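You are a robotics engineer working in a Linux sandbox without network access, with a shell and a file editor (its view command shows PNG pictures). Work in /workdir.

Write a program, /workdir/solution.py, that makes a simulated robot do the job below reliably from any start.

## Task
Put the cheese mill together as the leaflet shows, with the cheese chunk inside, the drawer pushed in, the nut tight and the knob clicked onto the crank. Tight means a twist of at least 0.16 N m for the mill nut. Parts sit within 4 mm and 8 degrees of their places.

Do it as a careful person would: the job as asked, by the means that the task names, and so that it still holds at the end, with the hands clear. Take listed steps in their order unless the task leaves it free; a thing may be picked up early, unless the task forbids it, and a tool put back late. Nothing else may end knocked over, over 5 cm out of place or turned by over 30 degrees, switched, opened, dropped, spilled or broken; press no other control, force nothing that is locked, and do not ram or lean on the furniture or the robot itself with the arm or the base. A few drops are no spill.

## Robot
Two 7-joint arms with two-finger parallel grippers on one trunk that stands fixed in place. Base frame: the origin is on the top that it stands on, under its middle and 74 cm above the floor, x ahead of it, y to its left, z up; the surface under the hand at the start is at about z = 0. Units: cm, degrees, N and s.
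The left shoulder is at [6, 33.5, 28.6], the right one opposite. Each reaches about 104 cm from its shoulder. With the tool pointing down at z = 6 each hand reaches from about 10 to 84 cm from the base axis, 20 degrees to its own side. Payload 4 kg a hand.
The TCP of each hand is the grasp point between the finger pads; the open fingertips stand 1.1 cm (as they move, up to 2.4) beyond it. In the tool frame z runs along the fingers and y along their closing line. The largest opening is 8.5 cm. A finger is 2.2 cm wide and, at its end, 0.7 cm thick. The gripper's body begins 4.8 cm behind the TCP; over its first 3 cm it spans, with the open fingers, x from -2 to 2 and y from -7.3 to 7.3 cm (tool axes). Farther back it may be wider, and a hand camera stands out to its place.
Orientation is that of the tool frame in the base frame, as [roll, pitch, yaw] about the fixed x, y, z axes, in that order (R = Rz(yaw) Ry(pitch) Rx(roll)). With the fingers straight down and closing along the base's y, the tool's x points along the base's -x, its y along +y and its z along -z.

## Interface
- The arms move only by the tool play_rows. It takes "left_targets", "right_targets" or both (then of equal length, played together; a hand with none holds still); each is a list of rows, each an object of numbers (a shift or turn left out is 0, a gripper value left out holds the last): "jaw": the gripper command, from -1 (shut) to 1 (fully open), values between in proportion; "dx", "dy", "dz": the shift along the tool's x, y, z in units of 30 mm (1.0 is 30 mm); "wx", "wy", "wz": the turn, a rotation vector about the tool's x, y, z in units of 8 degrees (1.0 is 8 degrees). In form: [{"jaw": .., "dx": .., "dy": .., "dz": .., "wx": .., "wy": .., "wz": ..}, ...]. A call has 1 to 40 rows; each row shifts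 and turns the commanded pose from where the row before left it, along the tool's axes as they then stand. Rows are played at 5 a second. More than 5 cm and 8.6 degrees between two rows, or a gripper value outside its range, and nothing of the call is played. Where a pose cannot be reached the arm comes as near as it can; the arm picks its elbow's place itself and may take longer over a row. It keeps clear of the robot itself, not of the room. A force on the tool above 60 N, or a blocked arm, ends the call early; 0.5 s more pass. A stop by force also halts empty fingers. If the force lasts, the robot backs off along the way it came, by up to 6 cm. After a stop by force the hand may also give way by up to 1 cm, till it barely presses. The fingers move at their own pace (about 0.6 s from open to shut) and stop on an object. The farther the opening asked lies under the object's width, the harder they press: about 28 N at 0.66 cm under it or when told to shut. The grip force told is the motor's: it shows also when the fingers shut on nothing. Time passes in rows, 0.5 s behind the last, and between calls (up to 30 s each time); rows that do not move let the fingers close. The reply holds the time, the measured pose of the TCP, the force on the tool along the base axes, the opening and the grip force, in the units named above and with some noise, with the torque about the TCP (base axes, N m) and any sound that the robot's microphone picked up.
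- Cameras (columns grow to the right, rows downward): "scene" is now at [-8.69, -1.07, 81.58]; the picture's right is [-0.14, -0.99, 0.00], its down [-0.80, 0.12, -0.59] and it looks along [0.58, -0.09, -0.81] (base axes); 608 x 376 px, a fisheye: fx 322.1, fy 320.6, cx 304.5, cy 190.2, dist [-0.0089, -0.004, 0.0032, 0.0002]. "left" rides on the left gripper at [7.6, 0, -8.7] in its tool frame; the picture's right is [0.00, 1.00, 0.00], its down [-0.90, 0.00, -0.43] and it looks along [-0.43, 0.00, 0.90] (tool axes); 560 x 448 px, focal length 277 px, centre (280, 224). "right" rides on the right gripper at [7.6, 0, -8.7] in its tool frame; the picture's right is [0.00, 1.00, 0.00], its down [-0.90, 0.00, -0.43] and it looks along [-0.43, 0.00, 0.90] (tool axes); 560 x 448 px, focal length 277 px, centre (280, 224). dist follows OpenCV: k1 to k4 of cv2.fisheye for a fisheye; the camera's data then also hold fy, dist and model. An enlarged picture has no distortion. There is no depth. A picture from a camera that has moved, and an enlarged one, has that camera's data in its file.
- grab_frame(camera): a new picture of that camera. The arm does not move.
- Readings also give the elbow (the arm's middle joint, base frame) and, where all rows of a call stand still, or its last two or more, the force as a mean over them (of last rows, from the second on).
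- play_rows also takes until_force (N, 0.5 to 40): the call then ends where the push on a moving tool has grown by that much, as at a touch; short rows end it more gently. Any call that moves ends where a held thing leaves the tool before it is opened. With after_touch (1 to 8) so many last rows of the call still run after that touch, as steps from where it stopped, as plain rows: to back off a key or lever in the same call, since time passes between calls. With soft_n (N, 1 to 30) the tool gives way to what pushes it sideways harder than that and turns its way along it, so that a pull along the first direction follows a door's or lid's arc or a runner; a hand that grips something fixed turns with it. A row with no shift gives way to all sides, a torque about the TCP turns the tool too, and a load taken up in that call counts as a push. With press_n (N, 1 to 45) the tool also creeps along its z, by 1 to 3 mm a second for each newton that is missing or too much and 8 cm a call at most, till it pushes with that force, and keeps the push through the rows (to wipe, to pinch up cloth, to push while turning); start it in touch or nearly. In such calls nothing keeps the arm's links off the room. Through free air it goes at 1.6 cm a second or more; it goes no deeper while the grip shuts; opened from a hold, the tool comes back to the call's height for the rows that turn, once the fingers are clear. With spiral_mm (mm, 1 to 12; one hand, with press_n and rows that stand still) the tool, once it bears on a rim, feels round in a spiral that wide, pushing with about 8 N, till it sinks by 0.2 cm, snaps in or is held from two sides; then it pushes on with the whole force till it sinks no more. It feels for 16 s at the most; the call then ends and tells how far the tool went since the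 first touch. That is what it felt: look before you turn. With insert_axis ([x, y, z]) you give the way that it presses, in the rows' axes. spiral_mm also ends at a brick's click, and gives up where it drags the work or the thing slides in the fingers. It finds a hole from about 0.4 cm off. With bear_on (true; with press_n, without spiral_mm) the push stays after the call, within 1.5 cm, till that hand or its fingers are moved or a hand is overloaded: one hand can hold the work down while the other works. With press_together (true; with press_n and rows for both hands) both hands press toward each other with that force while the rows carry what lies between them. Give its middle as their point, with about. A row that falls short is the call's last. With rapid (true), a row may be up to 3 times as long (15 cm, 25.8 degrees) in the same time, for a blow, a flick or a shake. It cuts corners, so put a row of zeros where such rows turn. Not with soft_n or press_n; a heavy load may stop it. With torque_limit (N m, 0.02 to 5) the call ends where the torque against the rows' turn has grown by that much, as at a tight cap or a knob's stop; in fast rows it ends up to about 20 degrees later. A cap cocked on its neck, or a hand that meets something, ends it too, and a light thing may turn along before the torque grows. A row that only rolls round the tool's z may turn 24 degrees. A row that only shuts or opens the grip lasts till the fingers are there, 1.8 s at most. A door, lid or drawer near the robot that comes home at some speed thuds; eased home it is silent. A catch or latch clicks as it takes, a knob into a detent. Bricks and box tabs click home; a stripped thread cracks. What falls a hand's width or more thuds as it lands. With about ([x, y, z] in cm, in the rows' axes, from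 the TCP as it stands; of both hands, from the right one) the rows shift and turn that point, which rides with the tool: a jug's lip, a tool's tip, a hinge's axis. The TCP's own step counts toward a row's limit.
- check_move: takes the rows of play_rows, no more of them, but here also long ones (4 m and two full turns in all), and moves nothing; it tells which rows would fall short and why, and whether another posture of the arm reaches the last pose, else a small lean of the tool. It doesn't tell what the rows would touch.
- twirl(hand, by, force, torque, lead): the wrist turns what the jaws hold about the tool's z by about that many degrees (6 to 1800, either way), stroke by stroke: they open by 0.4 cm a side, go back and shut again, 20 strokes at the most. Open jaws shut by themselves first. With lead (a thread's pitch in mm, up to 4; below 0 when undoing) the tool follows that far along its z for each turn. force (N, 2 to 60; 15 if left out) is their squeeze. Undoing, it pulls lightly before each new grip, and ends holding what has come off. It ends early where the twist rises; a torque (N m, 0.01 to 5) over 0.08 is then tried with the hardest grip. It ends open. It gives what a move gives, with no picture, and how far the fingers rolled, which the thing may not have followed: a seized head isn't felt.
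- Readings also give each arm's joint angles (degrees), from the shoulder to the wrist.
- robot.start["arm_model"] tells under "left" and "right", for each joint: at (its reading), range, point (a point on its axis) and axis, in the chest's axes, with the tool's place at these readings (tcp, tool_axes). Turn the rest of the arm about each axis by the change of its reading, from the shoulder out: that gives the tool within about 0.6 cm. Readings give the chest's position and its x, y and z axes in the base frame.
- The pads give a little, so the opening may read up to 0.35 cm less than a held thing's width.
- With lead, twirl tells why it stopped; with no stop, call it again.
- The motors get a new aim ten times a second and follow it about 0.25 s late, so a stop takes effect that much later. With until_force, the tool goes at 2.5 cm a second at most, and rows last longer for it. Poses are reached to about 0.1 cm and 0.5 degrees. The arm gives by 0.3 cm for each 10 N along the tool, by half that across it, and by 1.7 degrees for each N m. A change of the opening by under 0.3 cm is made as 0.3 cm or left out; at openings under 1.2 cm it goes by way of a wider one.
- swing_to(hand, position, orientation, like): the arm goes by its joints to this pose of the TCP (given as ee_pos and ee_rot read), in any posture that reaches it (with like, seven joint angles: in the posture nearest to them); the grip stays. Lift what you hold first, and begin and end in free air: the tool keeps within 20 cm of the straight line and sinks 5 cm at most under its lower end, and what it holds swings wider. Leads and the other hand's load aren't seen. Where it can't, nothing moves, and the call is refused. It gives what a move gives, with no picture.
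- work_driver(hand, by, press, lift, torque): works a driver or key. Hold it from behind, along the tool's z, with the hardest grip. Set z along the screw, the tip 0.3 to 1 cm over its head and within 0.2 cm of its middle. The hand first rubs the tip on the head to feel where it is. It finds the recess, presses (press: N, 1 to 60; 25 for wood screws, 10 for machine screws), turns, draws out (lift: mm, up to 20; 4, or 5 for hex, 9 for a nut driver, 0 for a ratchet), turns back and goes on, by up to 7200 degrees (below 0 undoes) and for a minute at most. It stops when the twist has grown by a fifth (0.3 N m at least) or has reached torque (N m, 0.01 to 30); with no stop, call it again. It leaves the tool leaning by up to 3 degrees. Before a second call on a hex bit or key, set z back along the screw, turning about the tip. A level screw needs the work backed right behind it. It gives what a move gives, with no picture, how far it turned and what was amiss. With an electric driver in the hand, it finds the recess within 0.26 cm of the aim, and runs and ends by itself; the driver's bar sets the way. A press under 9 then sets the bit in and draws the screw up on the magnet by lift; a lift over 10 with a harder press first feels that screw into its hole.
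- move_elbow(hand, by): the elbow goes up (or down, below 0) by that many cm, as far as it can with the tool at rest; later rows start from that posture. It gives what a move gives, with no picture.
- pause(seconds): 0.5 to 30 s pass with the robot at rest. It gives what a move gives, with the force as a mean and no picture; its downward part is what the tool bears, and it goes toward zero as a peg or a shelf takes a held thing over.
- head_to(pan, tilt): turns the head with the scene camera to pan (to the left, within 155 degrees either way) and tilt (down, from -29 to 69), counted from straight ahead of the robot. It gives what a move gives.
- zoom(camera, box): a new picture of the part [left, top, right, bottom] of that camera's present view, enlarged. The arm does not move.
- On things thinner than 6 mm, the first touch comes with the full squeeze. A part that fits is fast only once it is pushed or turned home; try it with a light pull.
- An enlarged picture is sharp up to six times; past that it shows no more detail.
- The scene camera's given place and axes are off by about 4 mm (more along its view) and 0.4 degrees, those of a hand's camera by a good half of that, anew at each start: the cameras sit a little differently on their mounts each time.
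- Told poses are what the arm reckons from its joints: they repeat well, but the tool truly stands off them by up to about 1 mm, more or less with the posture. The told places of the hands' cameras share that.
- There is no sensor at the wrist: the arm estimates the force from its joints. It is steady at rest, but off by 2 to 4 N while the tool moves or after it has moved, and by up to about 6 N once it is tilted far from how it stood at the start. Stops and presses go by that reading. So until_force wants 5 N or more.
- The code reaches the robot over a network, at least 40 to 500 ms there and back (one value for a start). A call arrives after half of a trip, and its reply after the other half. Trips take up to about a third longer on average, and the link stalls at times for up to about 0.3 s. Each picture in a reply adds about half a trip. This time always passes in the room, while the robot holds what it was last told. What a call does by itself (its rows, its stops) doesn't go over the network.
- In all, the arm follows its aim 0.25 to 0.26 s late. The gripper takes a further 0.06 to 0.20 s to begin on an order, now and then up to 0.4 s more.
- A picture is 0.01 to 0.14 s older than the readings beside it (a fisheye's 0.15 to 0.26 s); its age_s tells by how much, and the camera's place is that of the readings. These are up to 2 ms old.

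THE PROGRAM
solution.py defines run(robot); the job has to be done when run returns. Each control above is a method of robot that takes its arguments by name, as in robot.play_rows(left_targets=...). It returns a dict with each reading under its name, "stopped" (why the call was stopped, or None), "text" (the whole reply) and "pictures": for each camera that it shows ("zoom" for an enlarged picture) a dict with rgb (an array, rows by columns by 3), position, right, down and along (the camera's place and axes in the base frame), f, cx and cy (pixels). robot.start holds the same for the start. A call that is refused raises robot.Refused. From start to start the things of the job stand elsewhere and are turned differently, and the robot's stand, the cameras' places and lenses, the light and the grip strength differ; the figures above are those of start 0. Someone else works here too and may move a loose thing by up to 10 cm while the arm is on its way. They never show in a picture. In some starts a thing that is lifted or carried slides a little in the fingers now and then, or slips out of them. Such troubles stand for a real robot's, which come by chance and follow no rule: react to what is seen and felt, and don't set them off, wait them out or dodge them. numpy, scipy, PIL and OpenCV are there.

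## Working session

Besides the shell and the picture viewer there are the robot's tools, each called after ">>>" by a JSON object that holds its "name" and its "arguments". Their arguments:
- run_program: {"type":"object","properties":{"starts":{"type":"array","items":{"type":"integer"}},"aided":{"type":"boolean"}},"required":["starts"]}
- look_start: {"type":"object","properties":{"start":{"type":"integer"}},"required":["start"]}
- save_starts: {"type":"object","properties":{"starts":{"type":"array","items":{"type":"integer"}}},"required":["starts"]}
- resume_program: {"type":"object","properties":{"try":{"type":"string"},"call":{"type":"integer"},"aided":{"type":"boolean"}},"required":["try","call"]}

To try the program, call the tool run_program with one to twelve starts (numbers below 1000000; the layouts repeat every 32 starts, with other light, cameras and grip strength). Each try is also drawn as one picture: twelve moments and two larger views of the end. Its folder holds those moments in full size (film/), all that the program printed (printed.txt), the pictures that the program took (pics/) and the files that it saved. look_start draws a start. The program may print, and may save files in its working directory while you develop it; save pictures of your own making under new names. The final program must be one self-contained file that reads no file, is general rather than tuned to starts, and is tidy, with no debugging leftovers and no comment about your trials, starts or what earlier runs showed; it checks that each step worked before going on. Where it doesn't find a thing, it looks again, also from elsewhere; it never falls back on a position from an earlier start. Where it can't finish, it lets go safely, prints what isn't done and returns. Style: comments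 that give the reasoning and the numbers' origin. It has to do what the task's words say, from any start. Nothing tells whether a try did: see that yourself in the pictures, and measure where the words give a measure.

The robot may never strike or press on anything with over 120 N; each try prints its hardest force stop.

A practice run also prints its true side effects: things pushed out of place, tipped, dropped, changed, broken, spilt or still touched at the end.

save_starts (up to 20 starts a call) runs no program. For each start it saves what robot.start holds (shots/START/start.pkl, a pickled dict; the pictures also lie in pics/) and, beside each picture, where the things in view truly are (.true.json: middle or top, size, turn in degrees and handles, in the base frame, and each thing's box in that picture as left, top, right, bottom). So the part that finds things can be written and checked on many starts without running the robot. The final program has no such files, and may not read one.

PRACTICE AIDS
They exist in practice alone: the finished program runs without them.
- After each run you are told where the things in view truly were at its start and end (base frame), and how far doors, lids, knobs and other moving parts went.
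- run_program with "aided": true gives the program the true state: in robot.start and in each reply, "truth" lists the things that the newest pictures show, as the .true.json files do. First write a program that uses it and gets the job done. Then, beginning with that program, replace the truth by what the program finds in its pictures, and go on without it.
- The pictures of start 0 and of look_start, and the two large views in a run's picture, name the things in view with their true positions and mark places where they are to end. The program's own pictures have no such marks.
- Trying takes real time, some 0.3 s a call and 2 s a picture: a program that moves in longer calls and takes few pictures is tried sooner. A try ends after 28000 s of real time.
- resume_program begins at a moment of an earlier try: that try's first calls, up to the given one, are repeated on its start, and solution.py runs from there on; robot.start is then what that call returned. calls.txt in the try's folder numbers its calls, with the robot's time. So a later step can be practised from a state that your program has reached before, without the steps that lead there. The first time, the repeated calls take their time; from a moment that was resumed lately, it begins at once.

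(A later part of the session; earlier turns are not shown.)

```bash
cd /workdir; cat w/src/e_arm.py w/src/f_plan.py
```

```text
# ---------------------------------------------------------------------- the arm's geometry

WIDEST = 8.5
# Folded up and back, an arm is above 65 cm, out of the head's view and of the other arm's way.
# Its elbow is turned a little inward, as a wall may stand right beside the shoulder.
PARKED = np.array([-4, -25, -11, 75, 0, 75, 0.0])


def tip_at(opening):
    """How far the fingertips stand beyond the TCP; they swing forward as they shut."""
    return np.interp(opening, [0, 1.6, 4.2, 7.4, WIDEST], [2.4, 2.35, 2.1, 1.4, 1.05])


def hand_balls(opening):
    """Balls (x, y, z, radius) in the tool frame that cover gripper, camera and wrist."""
    y, z = opening / 2, tip_at(opening)
    pad = [(x, y + 0.4, z - 0.42, 0.42) for x in (-0.72, 0, 0.72)]
    pad += [(x, y + 0.7, z - back, 0.7) for x in (-0.45, 0.45) for back in (1.2, 2.2, 3.2)]
    links = [ball for x in (-1.1, 1.1) for ball in ((x, y + 0.9, z - 4.4, 0.9), (x, y / 2 + 1.1, z - 6.5, 1))]
    links += [(0, y + 2, z - 5, 1.5), (0, y / 2 + 3.6, z - 7.3, 1.5), (0, 5.5, -8, 1.7)]
    half = np.array(pad + links + [(0, 1.8, -6.9, 2), (0, 2.3, -9, 2.4), (5.2, 2.3, -15, 2.9)])
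    body = [(0, 0, -6.7, 2), (0, 0, -11.5, 4.2), (0, 0, -15.5, 4.9), (0, 0, -20, 5.2), (0, 0, -25, 5.4),
            (0, 0, -31, 6.3)]
    fittings = [(7.8, 0, -9.9, 2.1), (5.2, 0, -11.3, 1.1), (-4.2, 0, -9.4, 2), (-4.2, 0, -11, 2)]
    return np.vstack([half, half * [1, -1, 1, 1], body, fittings])


def load_balls(name, in_hand):
    """Balls in the tool frame along the edges of a held part."""
    points = SHAPES[name].points
    points = apply(in_hand, points[::1 + len(points) // 50])
    return np.c_[points, np.full(len(points), 0.3)]


def placed(balls, poses):
    """The balls at each of an array of poses."""
    centres = balls[:, :3] @ np.swapaxes(poses[..., :3, :3], -1, -2) + poses[..., None, :3, 3]
    return np.concatenate([centres, np.broadcast_to(balls[:, 3:], centres[..., :1].shape)], -1)


def finger_shape(opening):
    """What the gripper hides from its own camera, in the tool frame."""
    y, z = opening / 2, tip_at(opening)
    finger = [block(-1.18, 1.18, y - 0.08, y + 1.4, z - 3.8, z + 0.08), block(-2, 2, y, y + 3.2, -8, z - 3.6)]
    other = [block(*np.c_[s.low, s.high].ravel(), at=pose(yaw=180)) for s in finger]
    return Shape(*finger, *other, block(-2.05, 2.05, -5, 5, -9, -4.6))


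def rod(a, b, radius):
    """A cylinder from a to b as a shape with its pose."""
    length, along = np.linalg.norm(b - a), unit(b - a)
    return (Shape(turned((radius, -0.7 * radius), (radius, length + 0.7 * radius))),
            pose(a, bearing(along), np.degrees(np.arccos(along[2]))))


class Arm:
    """Kinematics from the robot's own arm model, for many postures at once."""

    def __init__(self, model, chest):
        self.zero, self.range = np.array(model['at']), np.array(model['range'])
        self.points = apply(chest, model['point'])
        self.axes = unit(np.array(model['axis'])) @ chest[:3, :3].T
        self.skews = np.array([np.cross(np.eye(3), a) for a in self.axes])
        self.tool = np.eye(4)
        self.tool[:3] = np.c_[np.transpose(model['tool_axes']), model['tcp']]
        self.tool = chest @ self.tool

    def forward(self, q):
        """Tool poses, and each joint's point and axis."""
        R, t = np.tile(np.eye(3), (len(q), 1, 1)), np.zeros((len(q), 3))
        points, axes = [], []
        for angle, point, axis, K in zip(np.radians(q - self.zero).T, self.points, self.axes, self.skews):
            points.append(R @ point + t)
            axes.append(R @ axis)
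            angle = angle[:, None, None]
            R = R @ (np.eye(3) + np.sin(angle) * K + (1 - np.cos(angle)) * (K @ K))
            t = points[-1] - R @ point
        T = np.tile(np.eye(4), (len(q), 1, 1))
        T[:, :3, :3], T[:, :3, 3] = R, t
        return T @ self.tool, np.stack(points, 1), np.stack(axes, 1)

    def pose_at(self, q):
        return self.forward(q[None])[0][0]

    def approach(self, q, targets, rounds):
        """Least joint motion toward the targets, which is also how the robot follows rows.
        Gives the postures and their misses; a radian counts as 30 cm, the hand's length."""
        for _ in range(rounds):
            T, points, axes = self.forward(q)
            sine = np.cross(T[:, :3, :3], targets[:, :3, :3], axis=1).sum(2) / 2
            cosine = ((T[:, :3, :3] * targets[:, :3, :3]).sum((1, 2)) - 1) / 2
            turn = unit(sine) * np.arctan2(np.linalg.norm(sine, axis=1), cosine)[:, None]
            miss = np.c_[targets[:, :3, 3] - T[:, :3, 3], 30 * turn][..., None]
            J = np.concatenate([np.cross(axes, T[:, None, :3, 3] - points), 30 * axes], 2)
            step = np.degrees(J @ np.linalg.solve(np.swapaxes(J, 1, 2) @ J + np.eye(6), miss))[..., 0]
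            q = q + step * np.minimum(1, 35 / np.abs(step).max(1, keepdims=True).clip(1e-9))
        return q, np.linalg.norm(miss, axis=(1, 2))

    def postures(self, targets):
        """Postures that reach the targets, with several elbow swivels and both bends of the
        wrist. Gives each one's target number and joint angles."""
        out = targets[:, :3, 3] - 31 * targets[:, :3, 2] - self.points[1]
        near = np.flatnonzero(np.linalg.norm(out, axis=1) < 73)     # upper arm 42, forearm 31.5
        index, swivel = np.repeat(near, 5), np.tile([-70, -35, 0, 35, 70], len(near))
        q = np.tile([0, 30, 0, 85, 0, 60, 0.0], (len(index), 1))
        q[:, 0] = bearing(out[index].T) * self.axes[0, 2] + swivel / 2
        q[:, 2] = swivel
        q, _ = self.approach(q, targets[index], 16)
        index, q = np.tile(index, 2), np.vstack([q, q * [1, 1, 1, 1, 1, -1, 1] + [0, 0, 0, 0, 180, 0, 180]])
        q, miss = self.approach(q, targets[index], 4)
        q = wrap(q)
        good = (miss < 0.1) & (self.slack(q).min(1) > 0) & (q[:, 1] > -60)
        return index[good], q[good]

    def slack(self, q):
        """Degrees left to each joint's nearer limit."""
        return np.minimum(q - self.range[:, 0], self.range[:, 1] - q)

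    def strain(self, q):
        """A cost for postures near a limit, with a straight wrist or elbow (where rows turn the
        joints fast), or far swivelled."""
        tight = np.c_[self.slack(q) / 25, np.abs(q[:, 5]) / 25, q[:, 3] / 35]
        return ((1 - tight).clip(0) ** 2).sum(1) * 2 + np.abs(q[:, [2, 4, 6]]) @ [0.003, 0.003, 0.001]

    def spine(self, q):
        """Tool poses, and points along hand (4), forearm (5) and upper arm (6) from the TCP back."""
        T, points, _ = self.forward(q)
        ends = [T[:, :3, 3] - 4 * T[:, :3, 2], points[:, 5], points[:, 3], points[:, 1]]
        parts = [np.linspace(a, b, n, endpoint=False, axis=1) for a, b, n in zip(ends, ends[1:], (4, 5, 6))]
        return T, np.concatenate(parts, 1)

    def links(self, q):
        """The arm above its foot as shapes with poses."""
        T, points, _ = self.forward(q[None])
        ends = [*points[0, [1, 3, 5]], T[0, :3, 3] - 4 * T[0, :3, 2]]
        return [rod(a, b, radius) for a, b, radius in zip(ends, ends[1:], (5.2, 5.2, 8))]


# --------------------------------------------------------------------------------- planning

@dataclass
class Grip:
    """A way to take a part, in the part's own frame."""
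    point: tuple        # the point that lies between the pads
    width: float
    lines: list         # directions of the closing lines that hold it
    floor: float        # the fingertips stay above this: its flange, or what stands round its seat
    tilts: tuple = ()   # least, best and greatest tilt of the hand at the seat

    @property
    def opening(self):
        """The opening with which the part is approached and let go: three times its place's error."""
        return min(self.width + 1.3, WIDEST)

    @property
    def on_wall(self):
        return self.width < 0.6


def across(*angles):
    return [pose(yaw=angle + turn)[:3, 0] for angle in angles for turn in (0, 180)]


ANY = across(*range(0, 180, 15))
# A part's first grip takes it to its seat; the others only get it out of a tight spot. At a
# tilt of 35 to 45 the camera looks straight down, where errors of height do no harm, and the
# spindle passes in front of the gripper. The nut is screwed and the knob pressed along the tool.
GRIPS = {
    'drawer': [Grip((0.2, 0, 2.3), 5.8, across(90), 0, (-35, 35, 60)),
               Grip((-3.73, 0, 2.7), 0.4, across(0), 0.6),
               Grip((0.3, 2.7, 2.7), 0.4, across(90), 0.6), Grip((0.3, -2.7, 2.7), 0.4, across(90), 0.6)],
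    'disc': [Grip((0, 0, 1.3), 1.6, ANY, 0.15, (35, 45, 60))],
    'cheese': [Grip((0, 0, 2.4), 4.1, across(90), 1.1, (-20, 35, 60)), Grip((0, 0, 2.4), 1.84, across(0), 0)],
    'barrel': [Grip((0, 0, 6.2), 7.4, ANY, 4, (20, 35, 60))],
    'plate': [Grip((0, 0, 5.5), 1.5, across(0, 60, 120), 4, (0, 35, 60))],
    'lid': [Grip((0, 0, 2.2), 4.78, ANY, 1.25, (0, 35, 45))],
    'crank': [Grip((0, 0, 0.8), 2.9, across(90, 75, 105), 0, (0, 0, 20)),
              Grip((3, 0, 0.3), 1.36, across(90), -0.1), Grip((5.4, 0, 0.3), 1.36, across(90), -0.1)],
    'nut': [Grip((0, 0, 1.2), 2.66, ANY, 0, (0, 0, 0))],
    'knob': [Grip((0, 0, 2.2), 2.5, ANY, 0, (0, 0, 0)), Grip((0, 0, 1.55), 3.1, [(0, 0, 1), (0, 0, -1)], 0)],
}
TILTS = (0, 10, 20, 35, 45, 60, -10, -20, -35)
BITE = 0.9          # the gripped point lies this far behind the fingertips
HOVER = 14          # swings begin and end this far above a part on the table
DRAWER_SLIDE = 2.6  # from a centimetre before the slot to where the fingers must let go ...
DRAWER_PUSH = 6.45  # ... which leaves this much to be pushed
# The cost of a degree of each joint with a part in the hand: joints 5 and 6 tip it.
CARRYING = np.array([1, 1, 1, 1, 3, 3, 1]) / 600
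# What to keep from each thing: about twice the error of its place. The leaflet and the wall
# are at first only known from the head's camera.
MARGINS = {'mill': 0.15, 'leaflet': 3, 'wall': 2.5, 'post': 0.7, 'head': 3, 'left foot': 0.7, 'right foot': 0.7}


class Scene:
    """Where the things are believed to be."""

    def __init__(self):
        self.shapes = {**SHAPES, 'mill': MILL, 'leaflet': LEAFLET, 'post': POST, 'head': HEAD,
                       'left foot': ARM_FOOT, 'right foot': ARM_FOOT}
        self.poses = {'post': pose(), 'head': pose()}
        self.margins = dict(MARGINS)
        self.seated, self.table = [], None

    def things(self, but=()):
        return [(self.shapes[name], T) for name, T in self.poses.items() if name not in but]

    def seat(self, name):
        """Where a part belongs. The knob goes with the crank, which can turn."""
        return (self.poses['crank'] @ inv(SEATS['crank']) if name == 'knob' else self.poses['mill']) @ SEATS[name]

    def loose(self):
        return [name for name in ORDER if name in self.poses and name not in self.seated]

    def clearance(self, balls, skip=(), target=None):
        """The room that each set of balls has beyond the margins, up to 4; below 0 it collides.
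        The `target`, a shape with its pose, is what the fingers close round: it has no margin."""
        points, radii = balls[..., :3].reshape(-1, 3), balls[..., 3].ravel()
        # The fingertips may come down to the table; all that is thicker keeps 7 mm from it.
        room = np.where(points[:, 2] < radii + 0.7 * (radii > 1), -1.0, 4.0)
        things = [(self.shapes[name], T, 0.05 if name in self.seated else self.margins.get(name, 0.5))
                  for name, T in self.poses.items() if name not in skip]
        for shape, T, margin in things + ([(*target, 0.05)] if target else []):
            reach = shape.radius + radii + margin + 4
            i = np.flatnonzero(((points - apply(T, shape.middle)) ** 2).sum(1) < reach ** 2)
            room[i] = np.minimum(room[i], shape.distance(T, points[i]) - radii[i] - margin)
        return room.reshape(balls.shape[:-1]).min(-1)


@dataclass
class Grasp:
    name: str
    grip: Grip
    line: np.ndarray
    tilt: float
    slant: float        # how far the way out goes back along the hand as it rises

    def pose(self, T):
        """The hand's pose on the part when that lies at T."""
        point, t = apply(T, self.grip.point), np.radians(self.tilt)
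        # The lower corner of a tilted pad (2.2 wide) keeps 2.5 mm from the floor.
        floor = T[2, 3] + self.grip.floor if lean(T) < 20 else 0
        point[2] = max(point[2], floor + 0.25 + BITE * np.cos(t) + 1.1 * abs(np.sin(t)))
        G = tool(point, bearing(T[:3, :3] @ self.line) + 90, self.tilt)
        return G @ pose((0, 0, BITE - tip_at(self.grip.width)))

    def path(self, T):
        """The way down to it. At its corner the fingertips are 2.5 cm above the part."""
        G = self.pose(T)
        rise = apply(T, SHAPES[self.name].corners)[:, 2].max() + 2.5 - apply(G, (0, 0, tip_at(WIDEST)))[2]
        return path_through(G, (0, 0, rise), (*(-self.slant * G[:2, 2]), HOVER))

    def checks(self, T, skip=()):
        """The options for the clearance of that way. A grip on a wall puts a finger inside the part."""
        return dict(skip=[self.name, *skip], target=None if self.grip.on_wall else (SHAPES[self.name], T))


def path_through(T, *offsets):
    """Poses along straight stretches from T by way of the offsets, reversed so as to end at T."""
    corners = np.array([(0, 0, 0), *offsets], float)
    shifts = [a + (b - a) * k / 5 for a, b in zip(corners, corners[1:]) for k in range(5)] + [corners[-1]]
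    return np.array([moved(T, shift) for shift in shifts[::-1]])


def peek_shift(name, T):
    """The level shift, away from the camera's side, that shows the seat beside the held part."""
    back = unit(np.cross(T[:3, 1], [0, 0, 1]))
    return back * ({'crank': 3.5, 'cheese': 2.0}.get(name) or SHAPES[name].corners[:, 0].max() + 1.6)


def entry_rise(name):
    """How far above its seat a part clears the spindle, even if it has slid down by a centimetre."""
    return SPINDLE_TOP + 1.4 - SEATS[name][2, 3]


@dataclass
class Plan:
    hand: object
    grasp: Grasp
    posture: np.ndarray     # above the part
    stands: list            # the poses in which the part may be put on the table; None for its seat


class Planner:
    def __init__(self, scene, hands):
        self.scene, self.hands = scene, hands

    def other(self, hand):
        return next(h for h in self.hands if h is not hand)

    def effort(self, hand, postures):
        """A cost for the way to each posture, for which the other arm has to be folded away."""
        way = np.abs(postures - hand.q)
        return (way @ CARRYING if hand.holds else way.max(1) / 300) + np.abs(self.other(hand).q - PARKED).max() / 300

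    def room(self, hand, q, balls=None, beside=PARKED, **options):
        """Clearance of the arm, and of the balls at its tool, in each posture: from the things,
        from its own upper arm and from the other arm, which stands in the posture `beside`."""
        T, spine = hand.arm.spine(q)
        other = self.other(hand).arm.spine(beside[None])[1][0]
        # The tubes have a radius of 4.6 and the hand of about 8; the rest is a margin.
        body = np.concatenate([spine[:, 4:13], np.full((len(q), 9, 1), 6)], 2)
        if balls is not None:
            body = np.concatenate([body, placed(balls, T)], 1)
        folded = np.linalg.norm(spine[:, :3, None] - spine[:, None, 10:], axis=3).min((1, 2))
        crossed = np.linalg.norm(spine[:, :, None] - other, axis=3).min((1, 2))
        return np.minimum(self.scene.clearance(body, **options), np.minimum(folded - 16, crossed - 16))

    def stations(self, paths, opening, hands, **options):
        """For each hand, the postures from which rows can follow the paths without touching
        anything: their path numbers, costs and joint angles."""
        room = self.scene.clearance(placed(hand_balls(opening), paths), **options).min(1)
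        free = np.flatnonzero(room > 0)
        found = {}
        for hand in hands:
            index, start = hand.arm.postures(paths[free, 0])
            index, q = free[index], start
            good, cost, least = np.ones(len(q), bool), np.zeros(len(q)), room[index]
            for k in np.linspace(0, paths.shape[1] - 1, 4).round().astype(int):
                q, miss = hand.arm.approach(q, paths[index, k], 5 if k else 1)
                good &= (miss < 0.1) & (hand.arm.slack(q).min(1) > 5)
                cost = np.maximum(cost, hand.arm.strain(q))
                least = np.minimum(least, self.room(hand, q, **options))
            good &= least > 0
            found[hand] = index[good], (cost + 0.4 * (2.5 - least).clip(0))[good], start[good]
        return found

    def can_follow(self, hand, path, opening, **options):
        """Whether rows can follow a path from where the hand is."""
        q = [hand.q[None]]
        for T in path:
            q.append(hand.arm.approach(q[-1], T[None], 4)[0])
        q = np.vstack(q[1:])
        return (gap_between(hand.arm.pose_at(q[-1]), path[-1])[0] < 0.1 and hand.arm.slack(q).min() > 2
                and self.room(hand, q, hand_balls(opening), **options).min() > -0.2)

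    def routes(self, hand, start, end, balls, **options):
        """Lists of postures between which joint motion keeps 2 cm more than the margins (or what
        the ends keep): the direct way first, then ways by one posture in between."""
        need = min(2.0, self.room(hand, np.array([start, end]), balls, **options).min()) - 0.4

        def clear(a, b):
            q = np.linspace(a, b, 3 + int(np.abs(b - a).max() / 3))
            return self.room(hand, q, balls, **options).min() > need

        if clear(start, end):
            yield [end]
        middle, random = (start + end) / 2, np.random.default_rng(0)
        vias = middle + random.normal(size=(120, 7)) * random.uniform(8, 45, (120, 1))
        vias = np.vstack([vias, np.linspace(middle, PARKED, 5)[1:]])
        vias = vias[(hand.arm.slack(vias).min(1) > 5) & (self.room(hand, vias, balls, **options) > 2)]
        for via in sorted(vias, key=lambda q: np.abs(q - middle).sum()):
            if clear(start, via) and clear(via, end):
                yield [via, end]

    def reach(self, paths, opening, hands, costs=None, **options):
        """The cheapest (hand, path, posture) that a hand can get to, or None."""
        choices = []
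        for hand, (index, cost, q) in self.stations(np.array(paths), opening, hands, **options).items():
            cost = cost + self.effort(hand, q) + (0 if costs is None else np.array(costs)[index])
            choices += [(c, hand, paths[i], posture) for c, i, posture in zip(cost, index, q)]
        choices.sort(key=lambda c: c[0])
        return next(((hand, path, q) for _, hand, path, q in choices[:12]
                     if any(self.routes(hand, hand.q, q, hand.balls()))), None)

    def delivery(self, name, T, to_seat):
        """The hand's way to the pose T, in which it lets go of a part."""
        if not to_seat:
            return path_through(T, (0, 0, HOVER))
        if name == 'drawer':
            out = self.scene.poses['mill'][:3, 0] * DRAWER_SLIDE
            return path_through(T, out, out + [0, 0, HOVER])
        up = np.array([0, 0, entry_rise(name)])
        return path_through(T, up, up + peek_shift(name, T) + [0, 0, 0.6])

    def picks(self, name, grip, T, skip=()):
        """The grasps of one grip on a part that lies at T, and the hands' stations for them; or None."""
        grasps = [Grasp(name, grip, line, tilt, slant)
                  for line in grip.lines if abs(T[2, :3] @ line) < 0.15
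                  for tilt in TILTS if abs(tilt) <= 20 or not grip.on_wall
                  for slant in ((0, 10) if abs(tilt) >= 20 else (0,))]
        if not grasps:
            return None
        paths = np.array([grasp.path(T) for grasp in grasps])
        # The lifted part has to get out along the same way.
        load = placed(load_balls(name, np.eye(4)), paths[:, :6] @ inv(paths[:, -1:]) @ T)
        free = np.flatnonzero(self.scene.clearance(load, skip=[name, *skip]).min(1) > -0.4)
        grasps = [grasps[i] for i in free]
        stations = grasps and self.stations(paths[free], grip.opening, self.hands, **grasps[0].checks(T, skip))
        return (grasps, stations) if grasps and any(len(s[0]) for s in stations.values()) else None

    def transfer(self, T, picks, goals, to_seat, skip=()):
        """The cheapest plan that takes a part from T to one of the goals by one of the picks, or None."""
        grasps, starts = picks
        name, grip = grasps[0].name, grasps[0].grip
        least, best, most = grip.tilts if to_seat else (-60, 0, 75)
        ends, pairs = {}, []
        for i in np.unique(np.concatenate([index for index, _, _ in starts.values()])):
            held = inv(T) @ grasps[i].pose(T)
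            for E in (goal @ held for goal in goals):
                tilt = np.degrees(np.arctan2(E[2, 0], -E[2, 2]))
                if least - 3 < tilt < most + 3 and abs(E[2, 1]) < 0.15:
                    k = ends.setdefault(tuple(np.round(E[:3].ravel(), 2)), (len(ends), E))[0]
                    pairs.append((i, k, abs(tilt - best) / 40 + 0.3 * (grasps[i].tilt < 0) + grasps[i].slant / 50))
        if not pairs:
            return None
        table = np.full((len(grasps), len(ends)), np.inf)
        for i, k, cost in pairs:
            table[i, k] = cost
        paths = np.array([self.delivery(name, E, to_seat) for _, E in ends.values()])
        hands, choices = [hand for hand in self.hands if len(starts[hand][0])], []
        for hand, (k, end_cost, end) in self.stations(paths, grip.opening, hands, skip=[name, *skip]).items():
            i, cost, start = starts[hand]
            total = (table[np.ix_(i, k)] + (cost + self.effort(hand, start))[:, None] + end_cost
                     + np.abs(start[:, None] - end) @ CARRYING)
            for a, b in zip(*np.unravel_index(np.argsort(total, None)[:4], total.shape)):
                if total[a, b] < np.inf:
                    choices.append((total[a, b], hand, grasps[i[a]], start[a], end[b]))
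        for _, hand, grasp, start, end in sorted(choices, key=lambda c: c[0]):
            balls = np.vstack([hand_balls(grip.width), load_balls(name, inv(grasp.pose(T)) @ T)])
            if (any(self.routes(hand, hand.q, start, hand_balls(grip.opening), skip=skip))
                    and any(self.routes(hand, start, end, balls, skip=[name, *skip]))):
                return Plan(hand, grasp, start, None if to_seat else goals)
        return None
```

```bash
cd /workdir; cat w/src/g_hand.py w/src/h_survey.py
```

```text
# ------------------------------------------------------------------------- working one hand

CAMERA = pose((7.6, 0, -8.7), pitch=-25.5) @ pose(yaw=90)   # right, down, along in the tool frame
TOUCH = 7           # N; the force reading is off by up to 4 N while the arm moves


class Hand:
    """One arm's controls, with its latest readings."""

    def __init__(self, robot, side, chest):
        self.robot, self.side = robot, side
        self.arm = Arm(robot.start['arm_model'][side], chest)
        self.mount = np.eye(4)      # the error of the camera's told place, in the tool frame
        self.calibrated = False
        self.holds, self.grip, self.in_hand = None, None, None
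        self.read(robot.start)
        self.aim = self.pose

    def read(self, reply):
        roll, pitch, yaw = reply[f'{self.side}_ee_rot']
        self.pose = pose(reply[f'{self.side}_ee_pos'], yaw, pitch, roll)
        self.q = np.array(reply[f'{self.side}_joint angles'], float)
        self.force = np.array(reply[f'{self.side}_contact_force'], float)
        self.opening = reply[f'{self.side}_opening']
        return reply

    def call(self, control, **arguments):
        reply = self.read(getattr(self.robot, control)(**arguments))
        if self.holds and self.opening < self.grip.width - 0.8:
            name, self.holds = self.holds, None
            raise Slipped(f'the {name} slipped out of the fingers')
        return reply

    def play(self, rows, **options):
        """Play any number of rows; gives the last reply."""
        for first in range(0, len(rows), 40):
            reply = self.call('play_rows', **{f'{self.side}_targets': rows[first:first + 40]}, **options)
            if reply['stopped']:
                break
        return reply

    def line(self, target, step=2.0, **options):
        """Go straight to a pose in rows of `step` cm and at most 5 degrees."""
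        start = self.pose.copy()
        # The wrist sticks within 0.4 degrees of its aim; correcting that would only shake it.
        if gap_between(start, self.aim)[1] < 1:
            start[:3, :3] = self.aim[:3, :3]
        self.aim = target
        length, angle = gap_between(start, target)
        count = int(np.ceil(max(length / step, angle / 5, 1)))
        turn = twist_between(start, target)[3:] / count
        shift = (target[:3, 3] - start[:3, 3]) / count
        rows = []
        for k in range(count):
            axes = twisted(start, np.r_[0, 0, 0, k * turn])[:3, :3]
            values = np.r_[shift @ axes / 3, np.degrees(turn) / 8]
            rows.append(dict(zip(('dx', 'dy', 'dz', 'wx', 'wy', 'wz'), map(float, values))))
        return self.play(rows, **options)

    def go(self, target, step=2.0):
        """Go to a pose through free air."""
        reply = self.line(target, step)
        length = gap_between(self.pose, target)[0]
        if reply['stopped'] or length > 1:
            raise Trouble(f'the {self.side} arm stopped {length:.1f} cm short: {reply["stopped"]}')

    def settle(self, target, point=(0, 0, 0), within=0.04):
        """Bring a point that rides with the tool onto the vertical through its target. The
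        joints stick and slip by about 1 mm, so only part of each miss is made up."""
        for _ in range(6):
            miss = apply(target, point) - apply(self.pose, point)
            if np.linalg.norm(miss * [1, 1, 0.4]) < within:
                break
            self.line(moved(target, self.pose[:3, 3] + 0.7 * miss - target[:3, 3]))

    def jaw(self, opening):
        self.play([{'jaw': float(np.clip(2 * opening / WIDEST - 1, -1, 1))}])

    def swing(self, end):
        """Go by the joints to a posture. The robot wants the tool to stay within 20 cm of the
        straight line and to sink by 5 cm at most, so a longer arc is made in halves."""
        start = self.q
        way = self.arm.forward(np.linspace(start, end, 15))[0][:, :3, 3]
        bulge = np.linalg.norm(way - np.linspace(way[0], way[-1], 15), axis=1).max()
        if bulge > 14 or way[:, 2].min() < min(way[0, 2], way[-1, 2]) - 3:
            self.swing((start + end) / 2)
            self.swing(end)
            return
        T = self.arm.pose_at(end)
        angles = Rotation.from_matrix(T[:3, :3]).as_euler('xyz', degrees=True)
        try:
            reply = self.call('swing_to', hand=self.side, position=T[:3, 3].tolist(),
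                              orientation=angles.tolist(), like=end.tolist())
        except self.robot.Refused as refusal:
            raise Barred(f'the {self.side} arm refused a swing: {refusal}') from None
        self.aim = T
        if reply['stopped'] or np.abs(self.q - end).max() > 12:
            raise Trouble(f'the {self.side} arm did not end its swing: {reply["stopped"]}')

    def balls(self):
        balls = hand_balls(self.opening)
        return np.vstack([balls, load_balls(self.holds, self.in_hand)]) if self.holds else balls

    def look(self, point=None, radius=None):
        """A picture from the hand's camera: all of it, or enlarged around a point."""
        if point is None:
            picture = self.robot.grab_frame(camera=self.side)['pictures'][self.side]
        else:
            x, y, depth = apply(inv(self.pose @ CAMERA), point)
            box = window(np.array([280, 224]) + 277 * np.array([x, y]) / depth, 277 * radius / depth, (560, 448))
            picture = self.robot.zoom(camera=self.side, box=box)['pictures']['zoom']
        return View(picture, self.pose @ self.mount @ inv(self.pose), [(finger_shape(self.opening), self.pose)])


def window(centre, radius, size):
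    """A zoom box of the picture's proportions that holds a circle; pictures are sharp up to 6 times."""
    size = np.array(size)
    half = size / size.min() * np.clip(radius, size.min() / 12, size.min() / 2)
    centre = np.clip(centre, half, size - half)
    return [int(round(v)) for v in (*(centre - half), *(centre + half))]


def mount_error(tools, fits):
    """The error of a hand camera's told place, and the mill's pose, from fits of the mill in
    pictures taken at several rolls of the hand: the error turns with the hand, the mill does not."""
    first = fits[0].pose
    upright = pose((*first[:2, 3], 0), bearing(first[:, 0]))
    # The task gives the camera's error as about 2 mm and 0.2 degrees; the mill stands on z = 0.
    sigma = np.r_[[0.2] * 3, np.radians([0.2] * 3), 10, 10, 0.03, np.radians([0.15, 0.15, 20])]
    roots = [np.linalg.cholesky(fit.info + 1e-6 * np.eye(6)).T for fit in fits]

    def unpack(x):
        return twisted(CAMERA, x[:6]) @ inv(CAMERA), twisted(upright, x[6:])

    def misses(x):
        mount, mill = unpack(x)
        return np.concatenate([x / sigma] + [root @ twist_between(fit.pose, T @ inv(mount) @ inv(T) @ mill)
                                             for T, fit, root in zip(tools, fits, roots)])

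    return unpack(least_squares(misses, np.zeros(12), x_scale=sigma).x)


# ------------------------------------------------------------------- keeping track of things

# Parts of the head's fisheye picture (608 x 376) that, enlarged, cover the table before it.
HEAD_BOXES = ([70, 60, 370, 360], [240, 60, 540, 360], [190, 30, 420, 260])
SURE = 0.55         # a fit counts when this share of its outline lies on edges in the picture


def middle_of(name, T):
    return apply(T, SHAPES[name].middle)


def turns_of(name, both_ways):
    """The turns worth trying when a part is fitted again."""
    if name == 'knob' or name in PERIOD:
        return (0, -8, 8) + ((180, 172, 188) if both_ways and name != 'plate' else ())
    return (0,)


def claim(candidates, taken):
    """Give each name its best candidate, the surest first, so that no spot is given twice."""
    chosen = {}
    for _, name, T in sorted(candidates, key=lambda c: -c[0]):
        others = {**taken, **chosen}
        if name not in chosen and all(
                np.linalg.norm((middle_of(name, T) - middle_of(other, U))[:2]) > 2.5 for other, U in others.items()):
            chosen[name] = T
    return chosen


class Workplace:
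    """The two hands and the head, with what they know of the table."""

    def __init__(self, robot):
        self.robot, self.scene = robot, Scene()
        chest = np.eye(4)
        chest[:3] = np.c_[np.transpose(robot.start['chest axes']), robot.start['chest position']]
        self.hands = [Hand(robot, side, chest) for side in ('left', 'right')]
        for hand in self.hands:
            self.scene.poses[f'{hand.side} foot'] = pose((*hand.arm.points[0, :2], 0))
        self.planner = Planner(self.scene, self.hands)

    def travel(self, hand, q):
        """Bring a hand to a posture, with the other one folded away."""
        other = self.planner.other(hand)
        if q is not PARKED:
            self.travel(other, PARKED)
        if np.abs(hand.q - q).max() < 3:
            return
        for skipped in (0, 1, 4, 9, 16):
            route = next(itertools.islice(self.planner.routes(hand, hand.q, q, hand.balls(), beside=other.q),
                                          skipped, None), None)
            if route is None:
                break
            try:
                for posture in route:
                    hand.swing(posture)
                return
            except Barred:
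                continue
        raise Trouble(f'there is no free way for the {hand.side} arm')

    def head_views(self, pan, tilt):
        for hand in self.hands:
            self.travel(hand, PARKED)
        self.robot.head_to(pan=pan, tilt=tilt)
        return [self.head_zoom(box) for box in HEAD_BOXES]

    def head_zoom(self, box):
        arms = [link for hand in self.hands for link in hand.arm.links(hand.q)]
        fixtures = [(self.scene.shapes[n], self.scene.poses[n]) for n in ('post', 'left foot', 'right foot')]
        return View(self.robot.zoom(camera='scene', box=box)['pictures']['zoom'], blockers=arms + fixtures)

    def find_furniture(self, views):
        """Find the table, the mill, the leaflet and the wall behind it."""
        scene = self.scene
        scene.table = Table(views)
        finders = [Finder(view, scene.table) for view in views]
        for name in ('mill', 'leaflet'):
            shape = scene.shapes[name]
            found = [f for finder in finders for f in finder.find(name, shape, [(pose(), 360)], 3)]
            if name == 'leaflet':
                # It is put up to be read from the mill's side.
                found = [f for f in found if apply(inv(f[1]), scene.poses['mill'][:3, 3])[0] > 0]
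            if not found:
                raise Trouble(f'the {name} is not in view')
            T = max(found, key=lambda f: f[0])[1]
            view = max(views, key=lambda v: v.inside(v.project(apply(T, shape.points))).mean() + v.f / 1e4)
            # The mill looks much the same from its four sides.
            turns, reach = ((0, 90, 180, 270), 1) if name == 'mill' else ((0,), 4)
            fits = [locate([view], shape, T @ pose(yaw=turn), reach, (0, -3, 3)) for turn in turns]
            scene.poses[name] = max(fits, key=lambda f: f.support).pose
        scene.shapes['wall'], scene.poses['wall'] = scene.table.wall_behind(scene.poses['leaflet'])

    def candidates(self, views, names):
        """(score, name, pose) for what looks like the named parts."""
        known = self.scene.things(but=('head', 'wall', *names))
        finders = [Finder(view, self.scene.table, known) for view in views]
        return [(score, name, T) for name in names for finder in finders
                for score, T in finder.find(name, SHAPES[name], [usual_rest(name)]) if score > 0.4]

    def spot(self, views, names):
        """Note where the named parts are, as far as the views show them."""
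        if names:
            taken = {name: self.scene.poses[name] for name in self.scene.loose() if name not in names}
            self.scene.poses.update(claim(self.candidates(views, names), taken))

    def watch(self, hand):
        """Check the loose parts that the hand's camera shows well; any of them may have been moved."""
        view, doubtful = hand.look(), self.missing()
        for name in self.scene.loose():
            shape, T = SHAPES[name], self.scene.poses[name]
            others = self.scene.things(but=(name, 'head'))
            shown = len(seen_edges(view, shape, T, others)) / len(shape.edges(T, view.eye))
            if shown > 0.6 and np.linalg.norm(T[:3, 3] - view.eye) < 45:
                fit = locate([view], shape, T, 2, turns_of(name, True), others)
                if fit.support > SURE:
                    self.scene.poses[name] = fit.pose
                else:
                    doubtful.append(name)
        self.spot([view], doubtful)

    def face(self, point, distance, tilts, headings=range(0, 360, 30)):
        """Bring the camera of whichever hand gets there best to face a point; gives that hand or None."""
        poses = [tool((0, 0, 0), heading, tilt) for tilt in tilts for heading in headings]
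        paths = [moved(T, point - apply(T @ CAMERA, (0, 0, distance)))[None] for T in poses]
        choice = self.planner.reach(paths, WIDEST, self.hands, np.arange(len(paths)) // len(headings) / 2)
        if choice is None:
            return None
        hand, _, posture = choice
        hand.jaw(WIDEST)
        self.travel(hand, posture)
        return hand

    def search_for(self, name):
        """Look for a part that is not where it was: with the head, then with the hands from
        above those stretches of the table that the arms' feet or tall things hide."""
        scene = self.scene
        scene.poses.pop(name, None)
        self.spot(self.head_views(0, 58), self.missing())
        half = scene.table.half
        grid = itertools.product(*(np.linspace(18 - h, h - 18, int(np.ceil(h / 17))) for h in half))
        spots = apply(scene.table.pose, [(x, y, 0) for x, y in grid])
        for spot in sorted(spots, key=lambda p: np.linalg.norm(p - scene.poses['mill'][:3, 3])):
            hand = name not in scene.poses and self.face(spot, 40, (25, 45, 65))
            if hand:
                self.watch(hand)
        if name not in scene.poses:
            raise Trouble(f'the {name} is nowhere to be seen')

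    def measure_leaflet(self):
        """Parts may lie close under the leaflet, so a hand's camera measures it more finely."""
        scene, T = self.scene, self.scene.poses['leaflet']
        hand = self.face(apply(T, (-4, 0, 8)), 42, (60, 45, 75), bearing(-T[:, 0]) + np.arange(-45, 46, 15))
        if hand:
            fit = locate([hand.look()], LEAFLET, T, 3, (0, -3, 3), scene.things(but=('leaflet', 'head')), level=3)
            if fit.support > SURE:
                scene.poses['leaflet'], scene.margins['leaflet'] = fit.pose, 1

    def missing(self):
        return [name for name in ORDER if name not in self.scene.poses]

    def survey(self):
        # The hands start low over the table; no thing on it is over 27 cm high.
        for hand in self.hands:
            hand.go(raised(hand.pose, max(40 - hand.pose[2, 3], 0)))
        views = self.head_views(0, 58)
        self.find_furniture(views)
        self.spot(views, ORDER)
        self.measure_leaflet()

    def calibrate(self, hand):
        """Measure the mill, and the error of the hand's camera, from three sides."""
        above = self.scene.poses['mill'][:3, 3] + [0, 0, SPINDLE_TOP + 7]
        paths = [np.array([tool(above, heading + roll) for roll in (-90, -45, 0, 45, 90, 45, 0)])
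                 for heading in range(0, 360, 30)]
        choice = self.planner.reach(paths, WIDEST, [hand])
        if choice is None:
            raise Trouble(f'the {hand.side} hand cannot look at the mill')
        _, path, q = choice
        hand.jaw(WIDEST)
        self.travel(hand, q)
        hand.mount, tools, fits = np.eye(4), [], []
        for T in path[:5:2]:
            hand.go(T)
            mill, others = self.scene.poses['mill'], self.scene.things(but=('mill', 'head'))
            view = hand.look(apply(mill, (1, 0, 5)), 11)
            fit = locate([view], MILL, mill, 1.5, (0, -2, 2), others, height=0.3, tip=0.5)
            if fit.support < SURE:
                raise Trouble('the mill is not where the head saw it')
            tools.append(hand.pose)
            fits.append(fit)
        hand.mount, self.scene.poses['mill'] = mount_error(tools, fits)
        hand.calibrated = True

    def inspect(self, hand, name, reach, both_ways=False):
        """Fit a part on the table in an enlarged picture."""
        shape, T = SHAPES[name], self.scene.poses[name]
        view = hand.look(middle_of(name, T), shape.radius + reach + 0.3)
        return locate([view], shape, T, reach, turns_of(name, both_ways), self.scene.things(but=(name, 'head')))
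```

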